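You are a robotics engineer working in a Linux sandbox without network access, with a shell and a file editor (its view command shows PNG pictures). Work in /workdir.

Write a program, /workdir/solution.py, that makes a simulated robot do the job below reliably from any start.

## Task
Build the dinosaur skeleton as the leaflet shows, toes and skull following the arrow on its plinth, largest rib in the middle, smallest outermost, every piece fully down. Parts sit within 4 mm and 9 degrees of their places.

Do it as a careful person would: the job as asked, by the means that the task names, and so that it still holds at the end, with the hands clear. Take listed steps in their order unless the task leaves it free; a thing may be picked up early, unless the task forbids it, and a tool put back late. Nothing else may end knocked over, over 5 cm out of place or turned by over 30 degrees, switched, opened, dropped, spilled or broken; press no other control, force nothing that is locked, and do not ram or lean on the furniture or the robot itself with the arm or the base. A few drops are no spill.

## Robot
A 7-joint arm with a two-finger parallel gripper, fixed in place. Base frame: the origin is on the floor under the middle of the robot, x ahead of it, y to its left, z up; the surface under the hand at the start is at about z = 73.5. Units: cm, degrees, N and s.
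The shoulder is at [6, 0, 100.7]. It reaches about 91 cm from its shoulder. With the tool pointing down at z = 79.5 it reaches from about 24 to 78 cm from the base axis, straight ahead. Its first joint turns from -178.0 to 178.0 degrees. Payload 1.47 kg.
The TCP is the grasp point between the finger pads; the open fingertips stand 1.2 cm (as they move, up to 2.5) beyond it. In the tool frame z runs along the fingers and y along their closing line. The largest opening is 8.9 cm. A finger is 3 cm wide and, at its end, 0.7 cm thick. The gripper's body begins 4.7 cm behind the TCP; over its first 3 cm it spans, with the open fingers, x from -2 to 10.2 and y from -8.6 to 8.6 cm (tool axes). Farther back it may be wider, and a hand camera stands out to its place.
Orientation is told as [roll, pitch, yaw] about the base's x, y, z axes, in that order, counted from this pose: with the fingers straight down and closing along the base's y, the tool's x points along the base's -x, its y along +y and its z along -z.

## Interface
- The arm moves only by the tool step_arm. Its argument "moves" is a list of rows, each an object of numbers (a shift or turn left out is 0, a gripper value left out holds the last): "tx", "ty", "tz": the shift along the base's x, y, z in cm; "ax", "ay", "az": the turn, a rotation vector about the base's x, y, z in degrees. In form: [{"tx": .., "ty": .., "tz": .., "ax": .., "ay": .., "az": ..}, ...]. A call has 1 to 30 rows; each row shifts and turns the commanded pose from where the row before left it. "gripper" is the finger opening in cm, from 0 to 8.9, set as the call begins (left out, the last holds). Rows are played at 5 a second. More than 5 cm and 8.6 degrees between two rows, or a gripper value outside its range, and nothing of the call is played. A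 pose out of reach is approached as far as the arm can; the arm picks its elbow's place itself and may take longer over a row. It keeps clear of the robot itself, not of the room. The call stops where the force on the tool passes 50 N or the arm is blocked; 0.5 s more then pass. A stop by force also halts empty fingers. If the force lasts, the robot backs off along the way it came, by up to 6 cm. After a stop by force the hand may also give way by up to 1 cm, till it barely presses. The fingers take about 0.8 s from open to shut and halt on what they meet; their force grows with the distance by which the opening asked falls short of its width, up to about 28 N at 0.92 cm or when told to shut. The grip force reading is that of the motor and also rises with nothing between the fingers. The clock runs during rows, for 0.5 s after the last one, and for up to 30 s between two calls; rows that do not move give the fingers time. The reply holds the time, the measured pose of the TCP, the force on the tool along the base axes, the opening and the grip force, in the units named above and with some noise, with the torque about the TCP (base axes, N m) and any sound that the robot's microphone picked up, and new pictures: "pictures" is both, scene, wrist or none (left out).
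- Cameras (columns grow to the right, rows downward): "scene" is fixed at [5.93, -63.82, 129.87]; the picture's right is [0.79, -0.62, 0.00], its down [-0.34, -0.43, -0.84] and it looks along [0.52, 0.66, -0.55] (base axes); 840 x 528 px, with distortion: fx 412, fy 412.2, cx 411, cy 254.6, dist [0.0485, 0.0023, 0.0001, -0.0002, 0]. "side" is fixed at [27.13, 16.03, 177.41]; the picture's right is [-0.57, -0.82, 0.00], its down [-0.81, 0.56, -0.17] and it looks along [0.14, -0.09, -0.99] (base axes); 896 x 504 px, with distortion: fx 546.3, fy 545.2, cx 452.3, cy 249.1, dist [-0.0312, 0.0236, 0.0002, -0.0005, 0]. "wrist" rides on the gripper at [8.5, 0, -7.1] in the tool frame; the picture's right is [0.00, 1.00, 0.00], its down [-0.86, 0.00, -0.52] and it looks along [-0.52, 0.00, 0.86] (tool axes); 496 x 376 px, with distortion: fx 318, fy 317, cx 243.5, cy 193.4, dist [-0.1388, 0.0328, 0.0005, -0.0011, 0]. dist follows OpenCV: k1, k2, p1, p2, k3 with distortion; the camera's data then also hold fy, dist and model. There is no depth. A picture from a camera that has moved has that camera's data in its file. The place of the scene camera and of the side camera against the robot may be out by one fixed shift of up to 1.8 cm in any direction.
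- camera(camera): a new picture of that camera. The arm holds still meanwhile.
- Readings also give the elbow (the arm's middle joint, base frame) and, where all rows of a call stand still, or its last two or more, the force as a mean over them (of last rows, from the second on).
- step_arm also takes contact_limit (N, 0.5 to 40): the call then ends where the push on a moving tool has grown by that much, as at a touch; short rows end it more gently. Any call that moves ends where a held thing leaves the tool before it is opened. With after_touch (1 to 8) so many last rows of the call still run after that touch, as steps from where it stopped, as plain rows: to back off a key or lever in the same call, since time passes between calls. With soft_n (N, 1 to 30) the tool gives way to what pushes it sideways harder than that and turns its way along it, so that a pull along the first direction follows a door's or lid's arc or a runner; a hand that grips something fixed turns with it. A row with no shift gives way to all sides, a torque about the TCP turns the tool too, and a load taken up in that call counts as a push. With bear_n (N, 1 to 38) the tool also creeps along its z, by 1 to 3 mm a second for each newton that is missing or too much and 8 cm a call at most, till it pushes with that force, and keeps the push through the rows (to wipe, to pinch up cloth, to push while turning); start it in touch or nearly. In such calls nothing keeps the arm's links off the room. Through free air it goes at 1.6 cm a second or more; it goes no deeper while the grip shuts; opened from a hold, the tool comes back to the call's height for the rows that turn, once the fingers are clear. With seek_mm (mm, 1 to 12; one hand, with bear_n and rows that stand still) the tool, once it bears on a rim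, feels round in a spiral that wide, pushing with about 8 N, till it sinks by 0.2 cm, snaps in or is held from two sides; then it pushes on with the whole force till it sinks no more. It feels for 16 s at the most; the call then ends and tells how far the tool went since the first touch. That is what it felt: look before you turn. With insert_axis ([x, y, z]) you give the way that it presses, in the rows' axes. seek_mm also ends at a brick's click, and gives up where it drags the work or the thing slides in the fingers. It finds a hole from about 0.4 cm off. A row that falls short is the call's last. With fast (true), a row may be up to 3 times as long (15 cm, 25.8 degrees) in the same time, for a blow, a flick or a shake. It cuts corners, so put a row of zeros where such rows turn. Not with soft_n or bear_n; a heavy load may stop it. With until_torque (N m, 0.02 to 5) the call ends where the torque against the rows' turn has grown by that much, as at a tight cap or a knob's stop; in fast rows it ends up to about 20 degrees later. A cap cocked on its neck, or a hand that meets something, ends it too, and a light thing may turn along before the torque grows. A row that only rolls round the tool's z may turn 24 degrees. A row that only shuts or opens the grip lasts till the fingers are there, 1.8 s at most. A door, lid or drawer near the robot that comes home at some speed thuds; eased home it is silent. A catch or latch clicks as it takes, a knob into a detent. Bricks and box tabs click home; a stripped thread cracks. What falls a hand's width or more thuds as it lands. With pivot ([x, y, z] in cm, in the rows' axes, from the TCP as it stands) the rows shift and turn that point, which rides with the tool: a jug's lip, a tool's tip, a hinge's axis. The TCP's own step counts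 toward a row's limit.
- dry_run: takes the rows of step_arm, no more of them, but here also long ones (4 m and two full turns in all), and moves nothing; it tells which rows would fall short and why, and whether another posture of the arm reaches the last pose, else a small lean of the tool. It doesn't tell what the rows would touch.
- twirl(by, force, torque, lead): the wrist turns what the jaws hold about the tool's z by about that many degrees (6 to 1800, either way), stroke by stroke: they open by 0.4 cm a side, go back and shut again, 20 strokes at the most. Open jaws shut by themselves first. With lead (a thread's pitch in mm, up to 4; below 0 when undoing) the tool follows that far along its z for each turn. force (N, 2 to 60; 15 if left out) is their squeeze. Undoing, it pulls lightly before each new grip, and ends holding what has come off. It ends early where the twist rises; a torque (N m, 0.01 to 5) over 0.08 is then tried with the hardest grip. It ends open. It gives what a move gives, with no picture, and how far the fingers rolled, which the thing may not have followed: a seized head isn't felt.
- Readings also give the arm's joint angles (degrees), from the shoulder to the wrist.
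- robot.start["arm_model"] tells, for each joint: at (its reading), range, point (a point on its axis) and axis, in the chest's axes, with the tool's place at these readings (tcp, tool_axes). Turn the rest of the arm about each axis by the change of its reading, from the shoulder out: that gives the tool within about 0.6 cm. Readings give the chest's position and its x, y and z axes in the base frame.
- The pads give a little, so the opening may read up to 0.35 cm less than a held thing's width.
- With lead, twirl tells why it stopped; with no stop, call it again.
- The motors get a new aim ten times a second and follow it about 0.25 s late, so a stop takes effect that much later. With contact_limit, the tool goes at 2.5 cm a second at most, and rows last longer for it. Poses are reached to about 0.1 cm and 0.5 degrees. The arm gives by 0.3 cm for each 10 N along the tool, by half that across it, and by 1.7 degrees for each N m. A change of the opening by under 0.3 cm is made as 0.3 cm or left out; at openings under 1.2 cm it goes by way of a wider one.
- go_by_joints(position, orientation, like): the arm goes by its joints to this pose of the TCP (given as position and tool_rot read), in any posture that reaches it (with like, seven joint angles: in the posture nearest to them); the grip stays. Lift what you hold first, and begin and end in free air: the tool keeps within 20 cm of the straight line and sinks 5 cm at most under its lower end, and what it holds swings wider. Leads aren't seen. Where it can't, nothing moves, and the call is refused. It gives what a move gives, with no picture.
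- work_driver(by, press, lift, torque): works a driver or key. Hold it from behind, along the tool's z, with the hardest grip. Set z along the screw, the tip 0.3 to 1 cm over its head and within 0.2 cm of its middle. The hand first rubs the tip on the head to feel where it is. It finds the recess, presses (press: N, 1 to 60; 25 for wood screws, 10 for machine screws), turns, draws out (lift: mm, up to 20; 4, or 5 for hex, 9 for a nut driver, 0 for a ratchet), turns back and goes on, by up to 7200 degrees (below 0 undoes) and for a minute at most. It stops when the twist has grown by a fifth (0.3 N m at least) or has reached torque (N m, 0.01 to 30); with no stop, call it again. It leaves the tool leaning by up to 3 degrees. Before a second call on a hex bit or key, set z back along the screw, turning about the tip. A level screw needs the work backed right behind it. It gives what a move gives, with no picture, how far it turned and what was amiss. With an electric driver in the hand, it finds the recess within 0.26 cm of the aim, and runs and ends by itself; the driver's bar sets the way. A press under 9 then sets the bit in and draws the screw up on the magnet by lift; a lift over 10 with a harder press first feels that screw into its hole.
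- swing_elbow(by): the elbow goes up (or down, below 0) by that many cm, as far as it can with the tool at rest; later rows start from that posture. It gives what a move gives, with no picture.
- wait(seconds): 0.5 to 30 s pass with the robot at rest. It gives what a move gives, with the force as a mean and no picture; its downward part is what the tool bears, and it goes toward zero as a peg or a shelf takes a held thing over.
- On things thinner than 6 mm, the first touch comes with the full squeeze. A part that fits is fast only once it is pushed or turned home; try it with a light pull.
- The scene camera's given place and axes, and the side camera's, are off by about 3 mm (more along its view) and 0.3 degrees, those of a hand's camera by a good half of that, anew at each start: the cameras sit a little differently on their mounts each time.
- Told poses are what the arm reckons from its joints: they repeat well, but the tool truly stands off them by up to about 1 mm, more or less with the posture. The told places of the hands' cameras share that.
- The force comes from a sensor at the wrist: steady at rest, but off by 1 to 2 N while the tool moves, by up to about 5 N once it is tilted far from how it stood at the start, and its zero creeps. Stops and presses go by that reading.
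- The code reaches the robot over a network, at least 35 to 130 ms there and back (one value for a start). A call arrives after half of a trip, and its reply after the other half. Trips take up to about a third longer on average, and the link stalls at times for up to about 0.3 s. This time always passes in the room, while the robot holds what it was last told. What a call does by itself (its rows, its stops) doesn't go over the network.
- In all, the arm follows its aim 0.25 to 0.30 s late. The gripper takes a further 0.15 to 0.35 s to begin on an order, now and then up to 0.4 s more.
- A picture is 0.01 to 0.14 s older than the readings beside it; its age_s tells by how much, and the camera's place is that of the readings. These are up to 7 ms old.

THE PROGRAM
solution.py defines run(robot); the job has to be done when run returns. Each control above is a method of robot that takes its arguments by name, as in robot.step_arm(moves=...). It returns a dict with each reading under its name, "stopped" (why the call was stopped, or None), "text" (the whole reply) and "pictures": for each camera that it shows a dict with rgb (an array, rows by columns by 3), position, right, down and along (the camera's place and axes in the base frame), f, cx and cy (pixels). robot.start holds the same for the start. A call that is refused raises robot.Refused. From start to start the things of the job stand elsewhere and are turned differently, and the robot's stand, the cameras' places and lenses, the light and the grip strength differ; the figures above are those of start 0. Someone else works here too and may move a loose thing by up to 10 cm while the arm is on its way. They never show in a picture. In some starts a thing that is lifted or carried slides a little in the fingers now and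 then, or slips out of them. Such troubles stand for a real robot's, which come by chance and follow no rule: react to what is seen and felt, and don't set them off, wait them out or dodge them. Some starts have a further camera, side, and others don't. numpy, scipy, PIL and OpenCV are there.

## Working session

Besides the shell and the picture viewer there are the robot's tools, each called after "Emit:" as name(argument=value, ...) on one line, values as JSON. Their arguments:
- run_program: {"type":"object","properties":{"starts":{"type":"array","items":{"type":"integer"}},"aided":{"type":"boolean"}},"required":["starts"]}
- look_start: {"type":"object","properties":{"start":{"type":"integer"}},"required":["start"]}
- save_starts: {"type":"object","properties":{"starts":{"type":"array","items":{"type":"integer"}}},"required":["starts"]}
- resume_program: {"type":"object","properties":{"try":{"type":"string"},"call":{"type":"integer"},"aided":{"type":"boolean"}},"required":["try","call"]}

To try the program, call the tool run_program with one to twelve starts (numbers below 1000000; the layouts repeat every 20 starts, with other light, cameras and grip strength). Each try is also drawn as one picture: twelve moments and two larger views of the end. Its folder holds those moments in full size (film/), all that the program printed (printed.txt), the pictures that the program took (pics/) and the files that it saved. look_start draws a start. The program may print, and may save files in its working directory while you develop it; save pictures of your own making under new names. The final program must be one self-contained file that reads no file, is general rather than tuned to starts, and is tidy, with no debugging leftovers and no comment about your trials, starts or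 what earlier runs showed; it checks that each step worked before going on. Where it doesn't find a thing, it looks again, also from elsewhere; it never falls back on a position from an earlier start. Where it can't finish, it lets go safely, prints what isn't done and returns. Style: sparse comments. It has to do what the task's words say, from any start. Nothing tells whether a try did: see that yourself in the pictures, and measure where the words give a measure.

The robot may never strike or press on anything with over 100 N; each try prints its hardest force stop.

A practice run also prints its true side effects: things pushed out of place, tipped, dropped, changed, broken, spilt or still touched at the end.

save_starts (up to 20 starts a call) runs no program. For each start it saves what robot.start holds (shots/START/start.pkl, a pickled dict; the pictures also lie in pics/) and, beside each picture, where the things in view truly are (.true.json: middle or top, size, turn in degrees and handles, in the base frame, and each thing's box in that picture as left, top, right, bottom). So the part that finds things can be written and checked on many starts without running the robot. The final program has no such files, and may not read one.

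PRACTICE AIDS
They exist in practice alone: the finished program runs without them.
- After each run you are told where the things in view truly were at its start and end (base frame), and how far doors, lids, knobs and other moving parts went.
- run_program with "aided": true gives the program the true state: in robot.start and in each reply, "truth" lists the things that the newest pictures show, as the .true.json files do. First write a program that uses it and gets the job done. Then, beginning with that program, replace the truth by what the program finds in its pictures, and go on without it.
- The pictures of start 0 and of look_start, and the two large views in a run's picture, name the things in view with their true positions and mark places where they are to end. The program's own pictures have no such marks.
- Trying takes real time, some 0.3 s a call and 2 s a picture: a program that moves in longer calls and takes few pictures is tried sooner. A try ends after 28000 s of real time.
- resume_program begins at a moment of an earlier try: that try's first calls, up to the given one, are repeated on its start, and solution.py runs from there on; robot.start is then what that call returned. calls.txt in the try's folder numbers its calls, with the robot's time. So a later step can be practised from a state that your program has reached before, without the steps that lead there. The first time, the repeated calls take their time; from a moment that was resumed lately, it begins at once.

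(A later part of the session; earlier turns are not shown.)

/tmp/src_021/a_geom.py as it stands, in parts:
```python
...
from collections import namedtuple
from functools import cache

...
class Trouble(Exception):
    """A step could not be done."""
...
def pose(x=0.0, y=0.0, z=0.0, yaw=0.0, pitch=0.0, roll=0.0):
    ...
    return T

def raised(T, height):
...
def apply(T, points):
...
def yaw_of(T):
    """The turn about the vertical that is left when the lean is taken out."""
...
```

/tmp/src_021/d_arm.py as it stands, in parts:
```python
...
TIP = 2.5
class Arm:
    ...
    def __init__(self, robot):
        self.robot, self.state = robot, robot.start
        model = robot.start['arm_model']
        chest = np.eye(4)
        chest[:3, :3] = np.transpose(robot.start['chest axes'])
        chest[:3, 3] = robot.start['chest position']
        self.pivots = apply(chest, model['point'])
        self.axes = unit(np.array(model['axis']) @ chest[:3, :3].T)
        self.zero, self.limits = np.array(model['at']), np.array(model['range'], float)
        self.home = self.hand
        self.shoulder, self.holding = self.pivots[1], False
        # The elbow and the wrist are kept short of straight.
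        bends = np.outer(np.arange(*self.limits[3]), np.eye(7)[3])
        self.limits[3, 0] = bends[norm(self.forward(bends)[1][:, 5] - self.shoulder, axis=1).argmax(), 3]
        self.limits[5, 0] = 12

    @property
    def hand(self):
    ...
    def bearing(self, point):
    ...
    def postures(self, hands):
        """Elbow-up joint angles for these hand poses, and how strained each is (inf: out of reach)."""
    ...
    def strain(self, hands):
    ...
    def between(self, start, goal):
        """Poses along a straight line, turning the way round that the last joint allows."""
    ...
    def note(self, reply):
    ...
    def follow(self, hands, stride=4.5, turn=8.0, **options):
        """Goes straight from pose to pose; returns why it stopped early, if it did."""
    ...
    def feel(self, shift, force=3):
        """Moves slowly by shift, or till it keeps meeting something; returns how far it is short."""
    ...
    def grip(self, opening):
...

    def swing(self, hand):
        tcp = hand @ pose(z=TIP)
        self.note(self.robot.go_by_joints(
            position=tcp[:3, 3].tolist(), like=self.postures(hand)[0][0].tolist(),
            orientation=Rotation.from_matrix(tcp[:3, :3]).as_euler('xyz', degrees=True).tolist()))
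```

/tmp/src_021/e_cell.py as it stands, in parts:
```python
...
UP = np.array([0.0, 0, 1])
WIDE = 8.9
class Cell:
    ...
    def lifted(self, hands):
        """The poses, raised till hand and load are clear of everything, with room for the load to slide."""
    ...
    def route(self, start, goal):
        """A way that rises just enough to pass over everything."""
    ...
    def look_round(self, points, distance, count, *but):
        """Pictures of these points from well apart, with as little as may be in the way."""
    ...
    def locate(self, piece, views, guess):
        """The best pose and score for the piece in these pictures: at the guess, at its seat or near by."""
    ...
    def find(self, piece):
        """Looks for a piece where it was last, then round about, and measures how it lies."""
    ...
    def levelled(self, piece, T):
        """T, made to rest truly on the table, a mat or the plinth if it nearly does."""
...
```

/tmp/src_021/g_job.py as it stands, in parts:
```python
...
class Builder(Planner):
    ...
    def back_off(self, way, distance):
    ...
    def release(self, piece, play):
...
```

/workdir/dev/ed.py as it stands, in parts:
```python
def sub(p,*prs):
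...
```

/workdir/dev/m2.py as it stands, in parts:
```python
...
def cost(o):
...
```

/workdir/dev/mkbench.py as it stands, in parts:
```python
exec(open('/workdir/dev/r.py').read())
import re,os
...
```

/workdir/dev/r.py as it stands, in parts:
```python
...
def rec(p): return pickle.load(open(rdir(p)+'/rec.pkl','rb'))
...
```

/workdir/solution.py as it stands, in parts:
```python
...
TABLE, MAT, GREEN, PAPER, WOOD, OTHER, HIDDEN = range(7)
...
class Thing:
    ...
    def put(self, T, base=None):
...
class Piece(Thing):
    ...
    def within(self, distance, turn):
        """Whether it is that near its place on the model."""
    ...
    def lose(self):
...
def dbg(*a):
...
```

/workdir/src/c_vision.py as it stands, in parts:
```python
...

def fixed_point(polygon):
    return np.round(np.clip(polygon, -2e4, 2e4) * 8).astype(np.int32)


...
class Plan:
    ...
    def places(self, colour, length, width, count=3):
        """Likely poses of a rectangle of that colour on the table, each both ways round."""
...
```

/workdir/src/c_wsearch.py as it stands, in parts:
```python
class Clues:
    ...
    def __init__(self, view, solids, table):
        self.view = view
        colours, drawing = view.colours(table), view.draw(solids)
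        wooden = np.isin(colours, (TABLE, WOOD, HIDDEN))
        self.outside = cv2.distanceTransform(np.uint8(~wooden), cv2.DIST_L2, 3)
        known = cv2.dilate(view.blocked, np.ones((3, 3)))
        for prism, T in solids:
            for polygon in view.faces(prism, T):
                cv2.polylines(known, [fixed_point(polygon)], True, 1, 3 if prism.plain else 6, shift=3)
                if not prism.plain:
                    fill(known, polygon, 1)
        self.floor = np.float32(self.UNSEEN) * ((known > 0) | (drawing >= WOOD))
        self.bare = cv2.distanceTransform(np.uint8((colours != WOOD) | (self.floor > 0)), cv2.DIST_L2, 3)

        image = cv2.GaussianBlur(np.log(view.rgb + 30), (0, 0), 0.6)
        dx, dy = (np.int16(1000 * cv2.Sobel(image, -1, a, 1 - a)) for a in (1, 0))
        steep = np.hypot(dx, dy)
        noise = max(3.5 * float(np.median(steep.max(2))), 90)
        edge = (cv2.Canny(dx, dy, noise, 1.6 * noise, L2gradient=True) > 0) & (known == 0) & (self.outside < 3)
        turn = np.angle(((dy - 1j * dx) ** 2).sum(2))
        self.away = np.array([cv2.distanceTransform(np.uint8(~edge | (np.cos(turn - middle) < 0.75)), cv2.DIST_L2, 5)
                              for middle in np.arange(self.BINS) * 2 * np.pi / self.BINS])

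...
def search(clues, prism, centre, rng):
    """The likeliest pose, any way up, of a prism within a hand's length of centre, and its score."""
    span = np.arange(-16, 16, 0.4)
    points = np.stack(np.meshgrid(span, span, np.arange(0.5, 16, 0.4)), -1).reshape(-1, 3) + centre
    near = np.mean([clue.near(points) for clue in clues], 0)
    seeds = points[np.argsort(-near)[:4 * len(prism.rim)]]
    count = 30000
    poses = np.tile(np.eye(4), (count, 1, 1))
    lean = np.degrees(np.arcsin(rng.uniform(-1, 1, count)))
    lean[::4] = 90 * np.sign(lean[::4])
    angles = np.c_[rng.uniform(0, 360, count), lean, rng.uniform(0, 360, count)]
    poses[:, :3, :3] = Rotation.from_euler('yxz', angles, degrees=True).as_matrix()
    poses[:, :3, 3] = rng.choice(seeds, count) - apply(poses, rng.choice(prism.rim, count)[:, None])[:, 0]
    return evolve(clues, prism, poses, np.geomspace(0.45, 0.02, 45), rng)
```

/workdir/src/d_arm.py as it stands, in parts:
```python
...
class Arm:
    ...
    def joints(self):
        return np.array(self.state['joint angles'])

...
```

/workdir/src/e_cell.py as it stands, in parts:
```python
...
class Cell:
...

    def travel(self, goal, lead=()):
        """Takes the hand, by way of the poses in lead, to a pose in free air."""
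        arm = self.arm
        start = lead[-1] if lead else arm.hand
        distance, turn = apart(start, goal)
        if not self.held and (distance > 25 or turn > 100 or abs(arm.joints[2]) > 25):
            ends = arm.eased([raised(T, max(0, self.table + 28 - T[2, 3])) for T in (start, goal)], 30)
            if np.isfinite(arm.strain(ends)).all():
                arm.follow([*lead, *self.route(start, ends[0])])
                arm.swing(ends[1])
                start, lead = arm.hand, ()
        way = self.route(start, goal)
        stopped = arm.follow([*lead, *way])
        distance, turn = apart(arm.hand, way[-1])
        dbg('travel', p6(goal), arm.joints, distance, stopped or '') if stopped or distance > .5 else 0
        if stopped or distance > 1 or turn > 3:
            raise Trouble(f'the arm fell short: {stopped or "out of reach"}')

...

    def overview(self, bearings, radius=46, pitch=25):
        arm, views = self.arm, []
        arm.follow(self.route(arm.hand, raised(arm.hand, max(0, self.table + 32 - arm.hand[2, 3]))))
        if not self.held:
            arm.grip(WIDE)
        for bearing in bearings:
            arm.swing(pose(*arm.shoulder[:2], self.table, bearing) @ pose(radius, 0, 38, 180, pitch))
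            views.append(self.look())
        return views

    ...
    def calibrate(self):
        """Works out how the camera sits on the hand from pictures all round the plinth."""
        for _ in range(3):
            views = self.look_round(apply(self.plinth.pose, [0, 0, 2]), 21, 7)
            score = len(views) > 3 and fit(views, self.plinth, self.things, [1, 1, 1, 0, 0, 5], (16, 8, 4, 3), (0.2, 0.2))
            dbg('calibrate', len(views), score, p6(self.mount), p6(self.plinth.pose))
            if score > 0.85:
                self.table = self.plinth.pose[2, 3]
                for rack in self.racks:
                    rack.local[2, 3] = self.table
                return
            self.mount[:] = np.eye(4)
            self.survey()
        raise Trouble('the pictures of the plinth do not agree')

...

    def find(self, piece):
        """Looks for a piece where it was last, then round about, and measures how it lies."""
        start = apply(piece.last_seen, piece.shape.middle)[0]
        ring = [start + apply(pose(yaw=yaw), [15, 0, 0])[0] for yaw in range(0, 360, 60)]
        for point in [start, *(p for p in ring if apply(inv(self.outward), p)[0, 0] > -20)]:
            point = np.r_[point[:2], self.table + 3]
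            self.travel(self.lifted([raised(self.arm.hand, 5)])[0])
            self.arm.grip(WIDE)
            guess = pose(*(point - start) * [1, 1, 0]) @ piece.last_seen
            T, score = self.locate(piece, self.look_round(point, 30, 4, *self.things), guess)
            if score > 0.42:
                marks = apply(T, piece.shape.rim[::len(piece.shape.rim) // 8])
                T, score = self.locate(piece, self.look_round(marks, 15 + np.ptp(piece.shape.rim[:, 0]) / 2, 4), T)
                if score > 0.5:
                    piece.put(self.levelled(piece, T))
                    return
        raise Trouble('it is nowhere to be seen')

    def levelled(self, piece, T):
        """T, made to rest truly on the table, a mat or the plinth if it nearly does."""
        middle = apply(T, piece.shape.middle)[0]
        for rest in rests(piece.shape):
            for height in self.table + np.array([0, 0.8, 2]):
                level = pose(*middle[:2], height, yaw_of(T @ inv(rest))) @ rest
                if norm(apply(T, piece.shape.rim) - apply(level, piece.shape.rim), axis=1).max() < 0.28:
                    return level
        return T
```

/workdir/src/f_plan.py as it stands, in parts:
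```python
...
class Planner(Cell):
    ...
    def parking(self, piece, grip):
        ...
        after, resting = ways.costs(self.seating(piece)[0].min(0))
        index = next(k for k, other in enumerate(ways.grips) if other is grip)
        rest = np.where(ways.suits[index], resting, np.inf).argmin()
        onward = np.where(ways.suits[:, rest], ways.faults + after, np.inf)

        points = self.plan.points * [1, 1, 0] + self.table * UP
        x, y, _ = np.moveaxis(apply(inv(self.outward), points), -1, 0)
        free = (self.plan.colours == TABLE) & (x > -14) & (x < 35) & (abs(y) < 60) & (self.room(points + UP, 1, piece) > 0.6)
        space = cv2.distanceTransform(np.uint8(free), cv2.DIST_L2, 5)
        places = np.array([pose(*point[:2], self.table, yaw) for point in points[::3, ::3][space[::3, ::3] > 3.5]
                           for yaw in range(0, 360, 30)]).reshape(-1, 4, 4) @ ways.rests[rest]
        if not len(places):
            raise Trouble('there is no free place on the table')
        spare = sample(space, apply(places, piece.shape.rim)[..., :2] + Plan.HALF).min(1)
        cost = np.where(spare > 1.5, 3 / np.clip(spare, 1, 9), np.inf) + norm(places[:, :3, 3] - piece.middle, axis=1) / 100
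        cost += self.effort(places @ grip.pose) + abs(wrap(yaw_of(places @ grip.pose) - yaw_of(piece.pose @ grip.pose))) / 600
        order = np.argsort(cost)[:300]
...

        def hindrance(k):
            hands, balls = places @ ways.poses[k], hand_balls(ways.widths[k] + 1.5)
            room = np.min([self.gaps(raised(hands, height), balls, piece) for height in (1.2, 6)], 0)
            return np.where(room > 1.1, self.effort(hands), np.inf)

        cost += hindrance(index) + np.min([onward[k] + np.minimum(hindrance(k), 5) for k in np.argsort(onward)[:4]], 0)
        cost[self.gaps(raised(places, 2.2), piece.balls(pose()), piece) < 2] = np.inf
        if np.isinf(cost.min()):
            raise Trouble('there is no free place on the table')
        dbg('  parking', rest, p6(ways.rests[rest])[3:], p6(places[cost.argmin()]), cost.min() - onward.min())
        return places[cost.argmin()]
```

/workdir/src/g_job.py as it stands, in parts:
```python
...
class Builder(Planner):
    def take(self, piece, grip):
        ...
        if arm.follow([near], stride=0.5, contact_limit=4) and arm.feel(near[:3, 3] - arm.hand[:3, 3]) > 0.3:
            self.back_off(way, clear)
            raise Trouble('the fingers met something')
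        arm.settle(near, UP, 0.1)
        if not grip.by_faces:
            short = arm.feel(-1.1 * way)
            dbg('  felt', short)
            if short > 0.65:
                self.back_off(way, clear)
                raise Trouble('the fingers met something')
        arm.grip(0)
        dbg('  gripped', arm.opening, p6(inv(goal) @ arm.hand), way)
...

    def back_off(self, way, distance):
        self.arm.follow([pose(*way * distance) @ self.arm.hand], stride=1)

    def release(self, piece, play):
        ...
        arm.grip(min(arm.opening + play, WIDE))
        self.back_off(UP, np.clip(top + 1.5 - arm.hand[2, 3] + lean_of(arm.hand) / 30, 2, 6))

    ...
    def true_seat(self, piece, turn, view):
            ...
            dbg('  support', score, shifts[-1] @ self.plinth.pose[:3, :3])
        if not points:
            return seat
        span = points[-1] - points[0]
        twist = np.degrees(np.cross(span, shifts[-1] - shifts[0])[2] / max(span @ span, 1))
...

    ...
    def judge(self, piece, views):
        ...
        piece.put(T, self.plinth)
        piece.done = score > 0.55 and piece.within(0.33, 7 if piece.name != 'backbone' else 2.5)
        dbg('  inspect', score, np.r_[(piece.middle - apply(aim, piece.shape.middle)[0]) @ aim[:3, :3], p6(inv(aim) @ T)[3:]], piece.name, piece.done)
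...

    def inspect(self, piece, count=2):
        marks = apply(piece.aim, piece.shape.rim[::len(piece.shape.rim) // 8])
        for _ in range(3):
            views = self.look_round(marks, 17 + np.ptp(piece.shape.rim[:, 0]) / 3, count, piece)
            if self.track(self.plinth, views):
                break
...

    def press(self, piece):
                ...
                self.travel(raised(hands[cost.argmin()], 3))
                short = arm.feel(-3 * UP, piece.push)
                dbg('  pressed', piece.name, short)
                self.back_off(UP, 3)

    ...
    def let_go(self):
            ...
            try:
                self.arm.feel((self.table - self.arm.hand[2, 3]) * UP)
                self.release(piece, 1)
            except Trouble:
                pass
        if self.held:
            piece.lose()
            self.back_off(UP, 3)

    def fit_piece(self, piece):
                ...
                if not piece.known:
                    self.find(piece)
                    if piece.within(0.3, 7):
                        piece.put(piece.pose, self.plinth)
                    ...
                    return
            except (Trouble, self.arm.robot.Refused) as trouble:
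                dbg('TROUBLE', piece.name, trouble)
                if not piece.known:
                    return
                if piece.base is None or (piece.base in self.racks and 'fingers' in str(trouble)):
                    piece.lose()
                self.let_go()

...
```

```bash
cd /workdir && python3 - <<'E'
exec(open('dev/ed.py').read())
sub('c_vision.py','''def fixed_point(polygon):''','''def distance_to(mask):
    return np.minimum(cv2.distanceTransform(np.uint8(~mask), cv2.DIST_L2, 5), 999)


def fixed_point(polygon):''')
sub('c_wsearch.py','''        wooden = np.isin(colours, (TABLE, WOOD, HIDDEN))
        self.outside = cv2.distanceTransform(np.uint8(~wooden), cv2.DIST_L2, 3)
''','''        self.outside = distance_to(np.isin(colours, (TABLE, WOOD, HIDDEN)))
''','''cv2.distanceTransform(np.uint8((colours != WOOD) | (self.floor > 0)), cv2.DIST_L2, 3)''','''distance_to((colours == WOOD) & (self.floor == 0))''',
'''cv2.distanceTransform(np.uint8(~edge | (np.cos(turn - middle) < 0.75)), cv2.DIST_L2, 5)''','''distance_to(edge & (np.cos(turn - middle) > 0.75))''',
'np.arange(0.5, 16, 0.4)','np.arange(0.5, 20, 0.4)')
sub('f_plan.py','cv2.distanceTransform(np.uint8(free), cv2.DIST_L2, 5)','distance_to(~free)',
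'''        if np.isinf(cost.min()):
            raise Trouble('there is no free place on the table')
''','''        cost[np.argsort(cost)[40:]] = np.inf
        for k in np.flatnonzero(np.isfinite(cost)):
            way = self.arm.between(*raised(np.array([piece.pose, places[k]]) @ grip.pose, 8))
            cost[k] += min(self.arm.strain(way).max() / 3, 4)
        if np.isinf(cost.min()):
            raise Trouble('there is no free place on the table')
''')
sub('d_arm.py','''        # The elbow and the wrist are kept short of straight.
''','''        # The elbow and the wrist are kept short of straight, and the forearm off the column.
''','''        self.limits[5, 0] = 12
''','''        self.limits[1, 0], self.limits[3, 1], self.limits[5, 0] = -62, 170, 12
''','''    def swing(self, hand):
        tcp = hand @ pose(z=TIP)
        self.note(self.robot.go_by_joints(
            position=tcp[:3, 3].tolist(), like=self.postures(hand)[0][0].tolist(),
            orientation=Rotation.from_matrix(tcp[:3, :3]).as_euler('xyz', degrees=True).tolist()))
''','''    def swing(self, hand):
        """Goes there by the joints; tells whether it arrived in the posture meant."""
        tcp, posture = hand @ pose(z=TIP), self.postures(hand)[0][0]
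        try:
            self.note(self.robot.go_by_joints(
                position=tcp[:3, 3].tolist(), like=posture.tolist(),
                orientation=Rotation.from_matrix(tcp[:3, :3]).as_euler('xyz', degrees=True).tolist()))
        except self.robot.Refused:
            return False
        return abs(self.joints - posture).max() < 50
''')
sub('e_cell.py','''                arm.swing(ends[1])
''','''                if not arm.swing(ends[1]):
                    arm.swing(self.station(arm.bearing(goal[:3, 3]), 42, 30) @ pose(yaw=yaw_of(goal) - arm.bearing(goal[:3, 3])))
''','''            arm.swing(pose(*arm.shoulder[:2], self.table, bearing) @ pose(radius, 0, 38, 180, pitch))
''','''            arm.swing(self.station(bearing, radius, 38) @ pose(yaw=bearing + 180, pitch=pitch))
''',''' @ pose(yaw=yaw_of(goal) - arm.bearing(goal[:3, 3])))''',''' @ pose(yaw=yaw_of(goal)))''',
'''    def travel(self, goal, lead=()):''','''    def station(self, bearing, radius, height):
        return pose(*apply(pose(*self.arm.shoulder[:2], self.table, bearing), [radius, 0, height])[0])

    def travel(self, goal, lead=()):''')
s=open('src/e_cell.py').read()
a=s.index('    def find(self, piece):'); b=s.index('    def levelled(')
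s=s[:a]+'''    def find(self, piece):
        """Looks for a piece where it was last, then ever farther off, and measures how it lies."""
        start = np.r_[apply(piece.last_seen, piece.shape.middle)[0, :2], self.table + 3]
        points = [apply(pose(*start, yaw), [radius, 0, 0])[0]
                  for radius, step in ((0, 360), (15, 60), (29, 30)) for yaw in range(0, 360, step)]
        points.append(apply(self.plinth.pose, [0, 0, 10])[0])
        for point in sorted(points, key=lambda point: norm(point - start)):
            if apply(inv(self.outward), point)[0, 0] < -28 or norm(point - self.arm.shoulder) > 88:
                continue
            guess = pose(*(point - start) * [1, 1, 0]) @ piece.last_seen
            with suppress(Trouble):
                self.stand_back()
                T, score = self.locate(piece, self.look_round(point, 30, 4, *self.things), guess)
                if score > 0.4:
                    T, score = self.locate(piece, self.look_at(piece, T, 4), T)
                if score > 0.55:
                    piece.put(self.levelled(piece, T))
                    return True
        return False

'''+s[b:]
s=s.replace('''    def overview(self''','''    def look_at(self, piece, T, count):
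        rim = piece.shape.rim
        return self.look_round(apply(T, rim[::len(rim) // 8]), 16.5 + 0.4 * np.ptp(rim[:, 0]), count, piece)

    def stand_back(self):
        """Lifts the empty hand and opens it, so that the fingers hide little."""
        self.arm.follow(self.route(self.arm.hand, self.lifted([raised(self.arm.hand, 5)])[0]))
        self.arm.grip(WIDE)

    def overview(self''')
open('src/e_cell.py','w').write(s)
sub('a_geom.py','from functools import cache','from contextlib import suppress\nfrom functools import cache')
sub('g_job.py','''> 0.3:
            self.back_off(way, clear)
            raise Trouble('the fingers met something')
''','''> 0.3:
            raise self.withdraw(piece, way * clear, 'the fingers met something')
''','''        if not grip.by_faces:
            short = arm.feel(-1.1 * way)
            dbg('  felt', short)
            if short > 0.65:
                self.back_off(way, clear)
                raise Trouble('the fingers met something')
''','''        if not grip.by_faces and arm.feel(-1.1 * way) > 0.65:
            raise self.withdraw(piece, way * clear, 'the fingers landed on it')
''','''            self.back_off(way, clear)
            raise Trouble('the fingers missed it')
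''','''            raise self.withdraw(piece, way * clear, 'the fingers missed it')
''','''    def back_off(self, way, distance):
        self.arm.follow([pose(*way * distance) @ self.arm.hand], stride=1)
''','''    def withdraw(self, piece, shift, reason):
        """Backs away from a piece that is not where it was thought to be."""
        piece.lose()
        self.arm.follow([pose(*shift) @ self.arm.hand], stride=1)
        return Trouble(reason)

    def rise(self, height):
        self.arm.follow([raised(self.arm.hand, height)], stride=1)
''','''        if not points:
            return seat
''','''        if not points:
            return seat @ pose(-0.06)
''','piece.within(0.33, 7 if','piece.within(0.33, 8 if',
'''        marks = apply(piece.aim, piece.shape.rim[::len(piece.shape.rim) // 8])
        for _ in range(3):
            views = self.look_round(marks, 17 + np.ptp(piece.shape.rim[:, 0]) / 3, count, piece)
''','''        for _ in range(3):
            views = self.look_at(piece, piece.aim, count)
''','''                short = arm.feel(-3 * UP, piece.push)
                dbg('  pressed', piece.name, short)
''','''                arm.feel(-3 * UP, piece.push)
                dbg('  pressed', piece.name, arm.hand[2, 3] - top[2, 3])
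''','''            try:
                self.arm.feel((self.table - self.arm.hand[2, 3]) * UP)
                self.release(piece, 1)
            except Trouble:
                pass
''','''            with suppress(Trouble):
                self.arm.feel((self.table - self.arm.hand[2, 3]) * UP)
                self.release(piece, 1)
''','''                    self.find(piece)
                    if piece.within''','''                    if not self.find(piece):
                        return
                    if piece.within''','''            except (Trouble, self.arm.robot.Refused) as trouble:
                dbg('TROUBLE', piece.name, trouble)
                if not piece.known:
                    return
                if piece.base is None or (piece.base in self.racks and 'fingers' in str(trouble)):
''','''            except (Trouble, self.arm.robot.Refused) as trouble:
                dbg('TROUBLE', piece.name, trouble)
                print(f'Trouble with the {piece.name}: {trouble}.')
                if piece.base is None:
''','''            self.travel(self.lifted([raised(self.arm.hand, 5)])[0])
            self.arm.grip(WIDE)
''','''            self.stand_back()
''')
s=open('src/g_job.py').read().replace('.back_off(UP, ','.rise(')
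assert 'back_off' not in s
open('src/g_job.py','w').write(s)
E
bash dev/inj.sh "[6,12,13]" 2 1 && grep -n "back_off" solution.py
```

```text
(no output)
```

Emit:
run_program(starts=[211,216,214,203], aided=true)

```text
start 211: the program ran to its end; ended at 2734 s after 1191 calls; force stops 0; side effects: none; picture: runs/022_start211/film.png
truly, at the start (base frame, cm): dinosaur plinth middle [32.4, -7.4, 74.5], turned 136.0 degrees; thin leg middle [30.4, 15.1, 78.8], turned -91.0 degrees; thin leg middle [37.4, 15.0, 78.8], turned -91.0 degrees; thick leg middle [44.4, 14.8, 78.8], turned -91.0 degrees; thick leg middle [51.4, 14.7, 78.8], turned -91.0 degrees; cross bar middle [49.8, -34.0, 75.6], turned -90.0 degrees; cross bar middle [49.8, -41.0, 75.6], turned -90.0 degrees; backbone middle [40.8, 23.3, 81.2], turned 179.0 degrees; small rib middle [30.0, -34.0, 77.6], turned -90.0 degrees; medium rib middle [30.0, -48.0, 78.1], turned -90.0 degrees; large rib middle [40.0, -41.0, 78.7], turned -90.0 degrees; medium rib middle [40.0, -34.0, 78.1], turned -90.0 degrees; small rib middle [30.0, -41.0, 77.6], turned -90.0 degrees; tail bone middle [37.5, -48.0, 76.1], turned -90.0 degrees; tail bone middle [44.0, -48.0, 76.1], turned -90.0 degrees; skull middle [51.0, -47.3, 77.0], turned -90.0 degrees
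truly, at the end (base frame, cm): dinosaur plinth middle [32.4, -7.4, 74.5], turned 136.0 degrees; thin leg middle [39.9, -10.0, 78.8], turned 136.0 degrees; thin leg middle [35.2, -14.9, 78.8], turned 136.0 degrees; thick leg middle [29.8, -0.1, 78.8], turned 136.0 degrees; thick leg middle [25.1, -5.0, 78.8], turned 136.0 degrees; cross bar middle [37.4, -12.3, 82.6], turned -44.0 degrees; cross bar middle [27.4, -2.5, 82.6], turned -44.0 degrees; backbone middle [31.4, -6.4, 86.4], turned 136.0 degrees; small rib middle [35.7, -10.6, 84.2], turned -44.0 degrees; medium rib middle [30.8, -5.8, 83.6], turned -45.0 degrees; large rib middle [32.4, -7.4, 83.1], turned -44.0 degrees; medium rib middle [34.0, -9.0, 83.6], turned -45.0 degrees; small rib middle [29.1, -4.2, 84.2], turned -45.0 degrees; tail bone middle [23.3, 1.6, 83.0], turned -45.0 degrees; tail bone middle [44.0, -48.1, 76.1], turned -90.0 degrees; skull middle [42.9, -17.7, 92.7], turned 136.0 degrees
Trouble with the tail bone: it slipped out of the fingers.
Trouble with the tail bone: the fingers missed it.
Not in place: tail bone

start 216: the program ran to its end; ended at 2111 s after 822 calls; force stops 0; side effects: none; picture: runs/022_start216/film.png
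truly, at the start (base frame, cm): dinosaur plinth middle [45.5, 4.9, 74.5], turned -93.0 degrees; thin leg middle [29.5, 27.8, 78.8], turned -92.0 degrees; thin leg middle [36.5, 27.6, 78.8], turned -92.0 degrees; thick leg middle [43.5, 27.2, 78.8], turned -92.0 degrees; thick leg middle [50.5, 26.9, 78.8], turned -92.0 degrees; cross bar middle [49.1, -22.8, 75.6], turned -86.0 degrees; cross bar middle [49.6, -29.7, 75.6], turned -86.0 degrees; backbone middle [40.1, 35.7, 81.2], turned 178.0 degrees; small rib middle [29.3, -24.2, 77.6], turned -86.0 degrees; medium rib middle [30.4, -38.2, 78.1], turned -86.0 degrees; large rib middle [39.8, -30.5, 78.7], turned -86.0 degrees; medium rib middle [39.3, -23.5, 78.1], turned -86.0 degrees; small rib middle [29.8, -31.2, 77.6], turned -86.0 degrees; tail bone middle [37.8, -37.6, 76.1], turned -86.0 degrees; tail bone middle [44.3, -37.1, 76.1], turned -86.0 degrees; skull middle [51.3, -36.0, 77.0], turned -86.0 degrees
truly, at the end (base frame, cm): dinosaur plinth middle [45.5, 4.9, 74.5], turned -93.0 degrees; thin leg middle [42.5, 12.2, 78.8], turned -93.0 degrees; thin leg middle [49.3, 11.9, 78.8], turned -93.0 degrees; thick leg middle [41.8, -1.9, 78.8], turned -93.0 degrees; thick leg middle [48.6, -2.3, 78.8], turned -93.0 degrees; cross bar middle [45.9, 11.9, 82.6], turned -93.0 degrees; cross bar middle [42.5, -6.1, 74.8], turned -92.0 degrees; backbone middle [40.1, 35.7, 81.2], turned 178.0 degrees; small rib middle [29.3, -24.1, 77.7], turned -86.0 degrees; medium rib middle [30.4, -38.1, 78.1], turned -86.0 degrees; large rib middle [39.8, -30.3, 78.7], turned -86.0 degrees; medium rib middle [39.3, -23.3, 78.1], turned -86.0 degrees; small rib middle [29.8, -31.1, 77.7], turned -86.0 degrees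; tail bone middle [37.9, -37.5, 76.1], turned -86.0 degrees; tail bone middle [44.3, -37.0, 76.1], turned -86.0 degrees; skull middle [51.3, -35.8, 77.0], turned -86.0 degrees
Trouble with the cross bar: it slipped out of the fingers.
Trouble with the cross bar: there is no room for the fingers.
Trouble with the cross bar: there is no room for the fingers.
Trouble with the cross bar: there is no room for the fingers.
Trouble with the cross bar: there is no room for the fingers.
Trouble with the cross bar: there is no room for the fingers.
Trouble with the cross bar: there is no room for the fingers.
Trouble with the cross bar: there is no room for the fingers.
Trouble with the cross bar: there is no room for the fingers.
Trouble with the cross bar: there is no room for the fingers.
Trouble with the cross bar: there is no room for the fingers.
Trouble with the cross bar: there is no room for the fingers.
Trouble with the cross bar: there is no room for the fingers.
Trouble with the cross bar: there is no room for the fingers.
Trouble with the cross bar: there is no room for the fingers.
Trouble with the cross bar: there is no room for the fingers.
Trouble with the cross bar: there is no room for the fingers.
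Trouble with the cross bar: there is no room for the fingers.
Trouble with the cross bar: there is no room for the fingers.
Trouble with the cross bar: there is no room for the fingers.
Trouble with the cross bar: there is no room for the fingers.
Trouble with the cross bar: there is no room for the fingers.
Trouble with the cross bar: there is no room for the fingers.
Trouble with the cross bar: there is no room for the fingers.
Trouble with the cross bar: there is no room for the fingers.
Trouble with the cross bar: there is no room for the fingers.
Trouble with the cross bar: there is no room for the fingers.
Trouble with the cross bar: there is no room for the fingers.
Trouble with the cross bar: there is no room for the fingers.
Trouble with the cross bar: there is no room for the fingers.
Trouble with the cross bar: there is no room for the fingers.
Trouble with the cross bar: there is no room for the fingers.
Trouble with the cross bar: there is no room for the fingers.
Trouble with the cross bar: it is out of reach.
Trouble with the cross bar: there is no room for the fingers.
Trouble with the cross bar: there is no room for the fingers.
Not in place: cross bar, backbone, large rib, medium rib, medium rib, small rib, small rib, tail bone, tail bone, skull

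start 214: the program ran to its end; ended at 1964 s after 880 calls; force stops 0; side effects: none; picture: runs/022_start214/film.png
truly, at the start (base frame, cm): dinosaur plinth middle [41.3, -9.2, 74.5], turned -7.0 degrees; thin leg middle [27.1, 21.4, 78.8], turned -90.0 degrees; thin leg middle [34.1, 21.4, 78.8], turned -90.0 degrees; thick leg middle [41.1, 21.3, 78.8], turned -90.0 degrees; thick leg middle [48.1, 21.3, 78.8], turned -90.0 degrees; cross bar middle [48.1, -29.6, 75.6], turned -92.0 degrees; cross bar middle [47.9, -36.6, 75.6], turned -92.0 degrees; backbone middle [37.4, 29.7, 81.2], turned -180.0 degrees; small rib middle [28.3, -29.0, 77.6], turned -92.0 degrees; medium rib middle [27.9, -43.0, 78.1], turned -92.0 degrees; large rib middle [38.1, -36.3, 78.7], turned -92.0 degrees; medium rib middle [38.3, -29.3, 78.1], turned -92.0 degrees; small rib middle [28.1, -36.0, 77.6], turned -92.0 degrees; tail bone middle [35.4, -43.2, 76.1], turned -92.0 degrees; tail bone middle [41.9, -43.4, 76.1], turned -92.0 degrees; skull middle [48.9, -43.0, 77.0], turned -92.0 degrees
truly, at the end (base frame, cm): dinosaur plinth middle [41.3, -9.2, 74.5], turned -7.0 degrees; thin leg middle [33.7, -11.7, 78.8], turned -7.0 degrees; thin leg middle [34.5, -5.0, 78.8], turned -7.0 degrees; thick leg middle [47.8, -13.4, 78.8], turned -7.0 degrees; thick leg middle [48.6, -6.6, 78.8], turned -7.0 degrees; cross bar middle [34.4, -8.4, 82.6], turned -7.0 degrees; cross bar middle [48.3, -10.0, 82.6], turned -7.0 degrees; backbone middle [42.8, -9.4, 86.4], turned -6.0 degrees; small rib middle [36.7, -8.6, 84.2], turned -6.0 degrees; medium rib middle [43.6, -9.5, 83.6], turned -7.0 degrees; large rib middle [41.3, -9.2, 83.1], turned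 -7.0 degrees; medium rib middle [39.0, -8.9, 83.6], turned -6.0 degrees; small rib middle [45.8, -9.7, 84.2], turned -7.0 degrees; tail bone middle [54.0, -10.6, 83.0], turned -6.0 degrees; tail bone middle [51.2, -10.3, 84.2], turned -6.0 degrees; skull middle [26.7, -7.5, 92.7], turned -7.0 degrees
Trouble with the backbone: it slipped out of the fingers.
Trouble with the tail bone: it slipped out of the fingers.
Trouble with the tail bone: the fingers missed it.
Trouble with the skull: there is no free place on the table.
Trouble with the skull: there is no free place on the table.
The skeleton is complete.

start 203: the program ran to its end; ended at 1271 s after 595 calls; force stops 0; side effects: none; picture: runs/022_start203/film.png
truly, at the start (base frame, cm): dinosaur plinth middle [45.5, 7.1, 74.5], turned -37.0 degrees; thin leg middle [32.9, 30.9, 78.8], turned -98.0 degrees; thin leg middle [39.9, 30.0, 78.8], turned -98.0 degrees; thick leg middle [46.8, 28.9, 78.8], turned -98.0 degrees; thick leg middle [53.7, 27.9, 78.8], turned -98.0 degrees; cross bar middle [53.5, -20.1, 75.6], turned -92.0 degrees; cross bar middle [53.2, -27.1, 75.6], turned -92.0 degrees; backbone middle [44.3, 37.7, 81.2], turned 172.0 degrees; small rib middle [33.7, -19.4, 77.6], turned -92.0 degrees; medium rib middle [33.2, -33.4, 78.1], turned -92.0 degrees; large rib middle [43.4, -26.8, 78.7], turned -92.0 degrees; medium rib middle [43.7, -19.8, 78.1], turned -92.0 degrees; small rib middle [33.4, -26.4, 77.6], turned -92.0 degrees; tail bone middle [40.7, -33.6, 76.1], turned -92.0 degrees; tail bone middle [47.2, -33.9, 76.1], turned -92.0 degrees; skull middle [54.2, -33.5, 77.0], turned -92.0 degrees
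truly, at the end (base frame, cm): dinosaur plinth middle [45.5, 7.1, 74.5], turned -37.0 degrees; thin leg middle [37.7, 8.7, 78.8], turned -37.0 degrees; thin leg middle [41.8, 14.1, 78.8], turned -37.0 degrees; thick leg middle [49.0, 0.2, 78.8], turned -37.0 degrees; thick leg middle [53.1, 5.7, 78.8], turned -37.0 degrees; cross bar middle [39.9, 11.3, 82.6], turned -37.0 degrees; cross bar middle [51.1, 2.9, 82.6], turned -36.0 degrees; backbone middle [46.7, 6.2, 86.4], turned -37.0 degrees; small rib middle [41.8, 9.9, 84.2], turned -36.0 degrees; medium rib middle [47.3, 5.7, 83.6], turned -37.0 degrees; large rib middle [45.5, 7.1, 83.1], turned -37.0 degrees; medium rib middle [43.6, 8.5, 83.6], turned -36.0 degrees; small rib middle [49.2, 4.3, 84.2], turned -37.0 degrees; tail bone middle [55.7, -0.6, 83.0], turned -37.0 degrees; tail bone middle [53.5, 1.1, 84.2], turned -36.0 degrees; skull middle [33.8, 15.9, 92.7], turned -37.0 degrees
Trouble with the backbone: it slipped out of the fingers.
Trouble with the backbone: the arm fell short: out of reach.
Trouble with the tail bone: it slipped out of the fingers.
The skeleton is complete.
```

```bash
cd /workdir && python3 dev/s.py 022 | cut -c1-1100
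```

```text
## 022_start203  calibrate 7 0.93 [ 0.06 0.09 -0.01 -0.21 0.21 -0.28] [ 45.45 7. 73.42 143.72 0. 0. ];
147 cross bar: dn164(0.11 -0.1 0.61); dn168(-0.02 -0.05 0.63); dn173(0.12 -0.05 0.63);
188 backbone: INJ; T198:slip; L213 0.65 (47.7 11.3 79.3 r158); L223 0.67 (47.7 11.3 79.2 r157); ch 7.6 w2.2 l52; park1; g2.24; L249 0.67 (60.2 4.4 73.7 r89); L259 0.66 (60.2 4.4 73.6 r90); ch 5.0 w1.8 l45; park3; 262 travel [ 57.59 -8.14 84.42 15.74 -45. 0. ] [-106. 117.7 93.3 144.2 -119.6 73. 175.2] 1.58; T262:short: out of reach; L274 0.68 (60.2 4.5 73.7 r90); L286 0.69 (60.2 4.4 73.6 r89); ch 5.1 w1.9 l45; park3; g1.88; put down [ 0.07 0.07 -0.35 -0.17 0.02 0.34]; L313 0.69 (55.4 -40.3 77.5 r0); L323 0.72 (55.5 -40.3 77.4 r0);
467 tail bone: dn483(0.03 0.01 0.56 F -0.3 -0.1 0.8);
503 tail bone: INJ; T513:slip; L524 0.70 (50.2 -10.9 73.6 r1); L532 0.73 (50.2 -10.8 73.4 r0);
## 022_start211 
30 thin leg: dn47(0.04 0.05 0.79);
87 thick leg: ch 1.2 w0.5 l12;
110 thick leg: ch 1.6 w0.5 l30;
159 cross bar: ch 1.8 w0.5 l28;
321 tail bone: ch 2.0 w0.5 l30; INJ; T331:slip; L342 0.73 (33.7 -36.7 74.2 r0); L352 0.69 (33.6 -36.8 74.2 r1); ch 2.0 w0.5 l30;
375 tail bone: ch 2.1 w0.5 l30; g1.15; T385:the fingers missed it; L397 0.47 (44.1 -48.4 74.5 r-7); L407 0.47 (40 -41 75.7 r104); L418 -0.01 (47.2 -73.4 82.5 r110); L429 0.43 (43.2 -48.1 77.3 r-177); L439 0.45 (44.1 -48.1 74.2 r1); L448 0.42 (44.4 -48.1 74.3 r-1); L458 0.44 (43 -48 76.8 r179); L471 0.31 (37.6 -34.2 73.6 r-4); L482 0.35 (29.1 -48.4 73.2 r-12); L495 0.23 (52.5 -61.3 73.8 r-7); L508 -0.16 (31.2 -89.5 81.1 r131); L519 0.45 (59 -60.3 74.7 r42); L529 0.23 (59.2 -60.9 73.9 r51); L540 0.01 (44.4 -19 74.4 r2); L553 -0.09 (16 -47.4 74.4 r3); L566 -0.05 (61.6 -46.2 91.5 r-82); L575 0.08 (45.2 -15.6 92.1 r-92); L586 -0.06 (27.3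 -21 95.9 r-176); L597 0.03 (20.3 -33.4 73.7 r1); L610 -0.00 (19.9 -62.9 73.6 r-14); L621 0.27 (31.9 -7 74.9 r4);
658 tail bone: L669 0.42 (58.2 -60.4 75 r115); L679 0.19 (58.1 -60.4 74.5 r91); L692 0.03 (45.1 -75.9 84.3 r-76); L707 -0.03 (60.5 -61.4 85.8 r-100); L718 0.45 (43.9 -48.5 74.5 r-9); L730 0.46 (44.1 -48.1 74.5 r-2); L739 0.35 (38.3 -34.1 73.8 r1); L752 0.35 (29.2 -48.5 73.5 r-12); L767 0.23 (50.5 -61.4 73.9 r-5); L780 -0.15 (34.8 -88.3 82.7 r50); L793 0.21 (63.6 -60.5 74.6 r141); L804 -0.06 (50 -28.2 92.3 r179); L815 -0.05 (4 -54.9 91.7 r94); L830 -0.05 (60.7 -28.3 92 r-100); L839 -0.06 (56.4 -38.3 91 r110); L850 -0.02 (29 -22.6 74.8 r15); L861 -0.04 (9 -44.4 87.6 r-1); L874 0.02 (19.6 -63.1 73.5 r-18); L887 0.22 (32.6 -8.2 75.7 r-16);
900 tail bone: L913 0.47 (44.1 -48.4 74.5 r8); L923 0.43 (44.3 -48 74.6 r0); L934 -0.05 (36.8 -80.9 81.8 r55); L947 0.27 (62.3 -60.2 74.3 r125); L956 0.41 (44 -48.7 74.8 r9); L968 0.46 (44.1 -48.5 74.4 r8); L977 0.42 (42.9 -47.9 76.9 r155); L989 0.42 (42.9 -48.5 76.6 r178); L1002 0.42 (43.8 -47.4 74.4 r13); L1010 0.44 (44.5 -48.1 77.2 r174); L1021 0.25 (52.2 -61.3 73.8 r-9); L1034 -0.13 (36.2 -88.4 83.7 r-102); L1047 0.44 (64.1 -59.6 74.9 r-121); L1055 0.21 (65 -59.4 74.8 r-110); L1066 0.02 (42.9 -18.8 74.5 r-20); L1079 -0.01 (5.3 -51.8 91.8 r-104); L1090 -0.08 (60.7 -43.6 94.5 r100); L1103 0.45 (42.5 -18.1 91.6 r85); L1111 0.33 (43.2 -17 90.8 r65); L1120 -0.06 (16.1 -13.7 94.1 r-142); L1131 -0.02 (18.9 -33.7 74.4 r-8); L1144 0.42 (29.2 -47.9 75.3 r-98); L1154 0.35 (28.6 -48 76.1 r-126); L1167 0.43 (19.2 -10.7 74.1 r-67); L1175 0.30 (18.9 6.1 74.2 r114);
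## 022_start214 
30 thin leg: ch 1.5 w0.5 l0;
54 thin leg: dn69(-0.12 0.01 0.86);
174 backbone: INJ; T184:slip; L195 0.64 (35.2 18.4 75.6 r82); L205 0.63 (35.2 18.5 75.6 r82); ch 4.8 w1.8 l41; park3; g1.76; L228 0.71 (60.3 18.4 77.5 r0); L240 0.74 (60.3 18.4 77.5 r0);
375 tail bone: INJ; T385:slip; L396 0.54 (43.6 -26.5 74.4 r99); L404 0.64 (43.7 -26.4 74.4 r100); ch 5.5 w3.8 l34; park2; g0; T415:the fingers missed it; L427 0.60 (43.4 -25.9 73.7 r90); L439 0.62 (43.4 -25.9 73.7 r90); ch 5.9 w3.4 l22; park1; g3.39; L463 0.66 (38.4 -55.9 73.8 r91); L473 0.63 (38.4 -55.9 73.7 r91); ch 3.4 w1.4 l45; park7; g1.36; L501 0.76 (37 -55.9 73.6 r0); L509 0.79 (37 -55.9 73.5 r0);
565 skull: inhand576 0.54; dn581(-0.04 0.05 0.56 F -0.3 0 1.3); dn590(-0.06 0.03 0.8 F -0.5 0.1 1.6); inhand592 0.61; dn601(0.07 -0.07 0.56 F -2.2 0.1 3); T603:place on the table; L617 0.70 (27.7 -7.6 91 r0); L625 0.71 (27.7 -7.6 91 r0); ch 1.3 w1.5 l4; 632 track plinth 0.0 [0. 0. 0. 0.]; spot plinth [0.6 0.96] [ 41.25 -9.17 73.; 638 track plinth 0.0 [-0. 0. 0. 0.]; spot plinth [0.6 0.96] [ 41.27 -9.16 73.; 644 track plinth 0.0 [ 0. 0. 0. -0.]; spot plinth [0.6 0.94] [ 41.26 -9.15 73.; T649:place on the table; L667 0.66 (38.8 3.9 73.5 r0); L677 0.72 (38.9 3.9 73.5 r0); ch 1.6 w1.5 l30; 684 track plinth 0.0 [-0. 0. 0. -0.]; spot plinth [0.6 0.94 0.15] [ 41.27 -9.1; 690 track plinth 0.0 [ 0. 0. 0. -0.]; spot plinth [0.6 0.95] [ 41.25 -9.14 73.; 696 track plinth 0.0 [ 0. 0. 0. -0.]; spot plinth [0.6 0.96] [ 41.26 -9.16 73.; park2; put down [-0.02 -0.02 -0.86 -0.2 0.1 -0.17]; L718 0.77 (47.1 6.5 73.5 r0); L728 0.86 (47 6.4 73.4 r0); ch 1.5 w1.5 l15; 736 track plinth 0.0 [0. 0. 0. 0.]; spot plinth [0.6 0.96 0.12] [ 41.24 -9.1; 742 track plinth 0.0 [0. 0. 0. 0.]; spot plinth [0.6 0.93] [ 4
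## 022_start216 
139 cross bar: T149:slip; L162 0.53 (42.4 -6.1 73.6 r-8); L172 0.63 (42.5 -6.2 73.6 r4); T172:room for the fingers; L183 0.56 (42.5 -6 73.5 r11); L191 0.63 (42.5 -6.1 73.5 r-2); T191:room for the fingers; L200 0.54 (42.5 -6.2 73.6 r-6); L208 0.64 (42.5 -6.1 73.5 r-1); T208:room for the fingers; L217 0.55 (42.6 -6.1 73.5 r-2); L225 0.65 (42.5 -6.1 73.5 r-1); T225:room for the fingers; L236 0.57 (42.5 -6 73.4 r11); L244 0.63 (42.5 -6.1 73.5 r1); T244:room for the fingers; L253 0.57 (42.5 -6.3 73.9 r-8); L263 0.69 (42.5 -6.1 73.5 r-1); T263:room for the fingers; L274 0.55 (42.4 -6.6 74 r17); L282 0.65 (42.5 -6.1 73.6 r2); T282:room for the fingers; L291 0.56 (42.4 -6.1 73.7 r-5); L299 0.64 (42.5 -6.1 73.5 r0); T299:room for the fingers; L308 0.54 (42.5 -6.1 73.5 r-1); L316 0.65 (42.5 -6.1 73.5 r-1); T316:room for the fingers; L325 0.56 (42.4 -6 73.4 r13); L333 0.66 (42.5 -6.1 73.5 r-1); T333:room for the fingers; L344 0.56 (42.4 -6.1 73.4 r13); L352 0.68 (42.5 -6.2 73.5 r-2); T352:room for the fingers;
365 cross bar: L376 0.55 (42.4 -6 73.4 r12); L384 0.68 (42.5 -6.1 73.5 r1); T384:room for the fingers; L395 0.58 (42.4 -6 73.4 r-12); L405 0.66 (42.5 -6.1 73.4 r1); T405:room for the fingers; L416 0.57 (42.5 -6 73.4 r-12); L424 0.67 (42.5 -6.1 73.4 r0); T424:room for the fingers; L435 0.56 (42.5 -6.1 73.6 r-5); L445 0.65 (42.5 -6.1 73.5 r1); T445:room for the fingers; L454 0.57 (42.5 -6 73.4 r11); L464 0.69 (42.5 -6.1 73.5 r0); T464:room for the fingers; L473 0.54 (42.5 -6.3 73.9 r-10); L481 0.62 (42.5 -6.1 73.6 r-1); T481:room for the fingers; L490 0.55 (42.5 -6.1 73.4 r1); L498 0.63 (42.5 -6.1 73.5 r0); T498:room for the fingers; L507 0.54 (42.5 -6.1 73.5 r-3); L515 0.65 (42.5 -6.1 73.5 r0); T515:room for the fingers; L526 0.55 (42.6 -6 73.5 r11); L536 0.66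 (42.5 -6.1 73.5 r-1); T536:room for the fingers; L545 0.56 (42.4 -6 73.4 r-10); L553 0.68 (42.5 -6.1 73.5 r-1); T553:room for the fingers; L562 0.54 (42.5 -6.1 73.5 r-2); L572 0.62 (42.5 -6.1 73.5 r-1); T572:room for the fingers; L581 0.56 (42.5 -6 73.4 r-13); L589 0.62 (42.5 -6.1 73.4 r-1); T589:room for the fingers;
600 cross bar: L609 0.56 (42.5 -5.9 73.5 r13); L617 0.66 (42.5 -6.2 73.5 r-2); T617:room for the fingers; L626 0.56 (42.4 -6.1 73.6 r-6); L634 0.69 (42.5 -6.1 73.5 r-1); T634:room for the fingers; L645 0.56 (42.5 -6 73.3 r12); L653 0.63 (42.5 -6.1 73.5 r-3); T653:room for the fingers; L662 0.55 (42.4 -6.3 73.7 r0); L670 0.64 (42.5 -6.1 73.5 r-1); T670:room for the fingers; L679 0.55 (42.5 -6.3 74 r-9); L687 0.63 (42.5 -6.1 73.5 r0); T687:room for the fingers; L696 0.55 (42.5 -6.2 73.5 r-5); L704 0.67 (42.5 -6.1 73.5 r-2); T704:room for the fingers; L713 0.56 (42.6 -6.3 73.9 r-6); L721 0.66 (42.5 -6.1 73.5 r-1); T721:room for the fingers; L730 0.57 (42.5 -6.1 73.5 r3); L738 0.69 (42.5 -6.1 73.5 r-1); T738:room for the fingers; L747 0.56 (42.5 -6.3 73.9 r8); L755 0.68 (42.5 -6.1 73.5 r-2); T755:room for the fingers; L764 0.55 (42.5 -6 73.4 r-11); L774 0.62 (42.5 -6.2 73.7 r4); T774:is out of reach; L785 0.53 (42.6 -6 73.4 r1); L793 0.66 (42.5 -6.1 73.6 r3); T793:room for the fingers; L802 0.55 (42.5 -6.1 73.5 r-4); L810 0.60 (42.5 -6.2 73.6 r4); T810:room for the fingers;
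```

```bash
cd /workdir && cat > /tmp/q.py <<'E'
exec(open('/workdir/dev/r.py').read())
np.set_printoptions(precision=0,suppress=True,linewidth=220)
n=0;M=[]
for d in sorted(glob.glob('/workdir/runs/02[12]*')+glob.glob('/workdir/runs/019*')):
    L=rec(d.split('/')[-1]); J=np.array([r['joint angles'] for _,_,r in L if not isinstance(r,str)]); M.append((d[-12:].replace('_start',' '),int(J[:,3].max()),int(J[:,1].min())))
    for i,(name,k,r) in enumerate(L):
        if name=='go_by_joints' and not isinstance(r,str):
            n+=1
            if abs(np.array(r['joint angles'])-k['like']).max()>50 and not isinstance(L[i-1][2],str): print(d[-12:],i,np.array(L[i-1][2]['joint angles']),'like',np.array(k['like']),'got',np.array(r['joint angles']))
print(n,M)
E
python3 /tmp/q.py | tail -25; sed -n '/^\[565 /,/^\[625 /p' runs/022_start214/log.txt | tr -s ' ' | cut -c1-150; grep "inspect.*backbone" runs/022_start214/log.txt| tr -s ' '
```

```text
974 [('019 200', 168, -71), ('019 201', 158, -42), ('019 204', 163, -45), ('019 205', 159, -40), ('019 206', 154, -44), ('019 207', 149, -50), ('021 211', 175, -69), ('021 213', 155, -36), ('021 214', 181, -81), ('021 215', 167, -50), ('021 216', 176, -66), ('021 217', 155, -40), ('022 203', 156, -42), ('022 211', 165, -51), ('022 214', 162, -58), ('022 216', 163, -48)]
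[565 1218] track plinth 0.99 [ 0.05 -0.03 -0.01 0.02]
[565 1218] inspect 0.91 [ 0.01 0.02 0.04 -0.1 -0.26 -0.41] tail bone True
[565 1218] ===== skull
[565 1218] choose 12 0.72 after 0.32 grip [ 0.6 0. -0.16 0. -12. 0. ] 1.5 0.4 lean 8.0
[570 1228] track rib rack 0.82 [-0.03 -0.03 0.02 0.15]
[573 1233] gripped 1.48 [ 0.06 -0.01 0.03 0.07 0.1 0.01] [0. 0. 1.]
[576 1241] track plinth 0.98 [-0.05 -0.04 -0. 0. ]
[576 1241] slid -0.58
[576 1241] in hand 0 0 [ 0.01 -0. 0.54]
[576 1241] support 0.85 [-0. -0.05 -0. ]
[581 1250] down 0.45 [-0.04 0.05 0.56 -0.08 0.2 0. ] False [-0.26 0. 1.27]
[584 1254] track plinth 0.98 [ 0.01 -0.03 -0. -0.06]
[584 1254] slid -0.56
[584 1254] in hand 0 0 [0. 0. 0.47]
[584 1254] support 0.88 [-0. -0.03 -0. ]
[590 1264] down 0.45 [-0.06 0.03 0.8 0.3 0.6 0.1 ] True [-0.54 0.08 1.57]
[592 1268] track plinth 1.0 [-0.01 0.02 -0. -0.07]
[592 1268] slid -0.6
[592 1268] in hand 0 0 [ 0.01 -0. 0.61]
[592 1268] support 0.89 [-0. 0.03 -0. ]
[601 1282] down 0.45 [ 0.07 -0.07 0.56 0.02 -0.1 -0.1 ] False [-2.19 0.13 2.95]
[603 1284] TROUBLE skull there is no free place on the table
[617 1314] locate [0.69 0.7 0.7 ] [ 27.73 -7.57 91.02 173.1 7.79 0.05]
[625 1335] locate [0.71 0.7 0.7 ] [ 27.73 -7.56 90.99 173.69 7.66 0.93]
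[263 584] inspect 0.98 [ 0. 0.01 -0.06 0.11 0.12 0.14] backbone True
[875 1956] inspect 0.93 [0.02 0.02 0.01 0.12 0.03 0.04] backbone True
```

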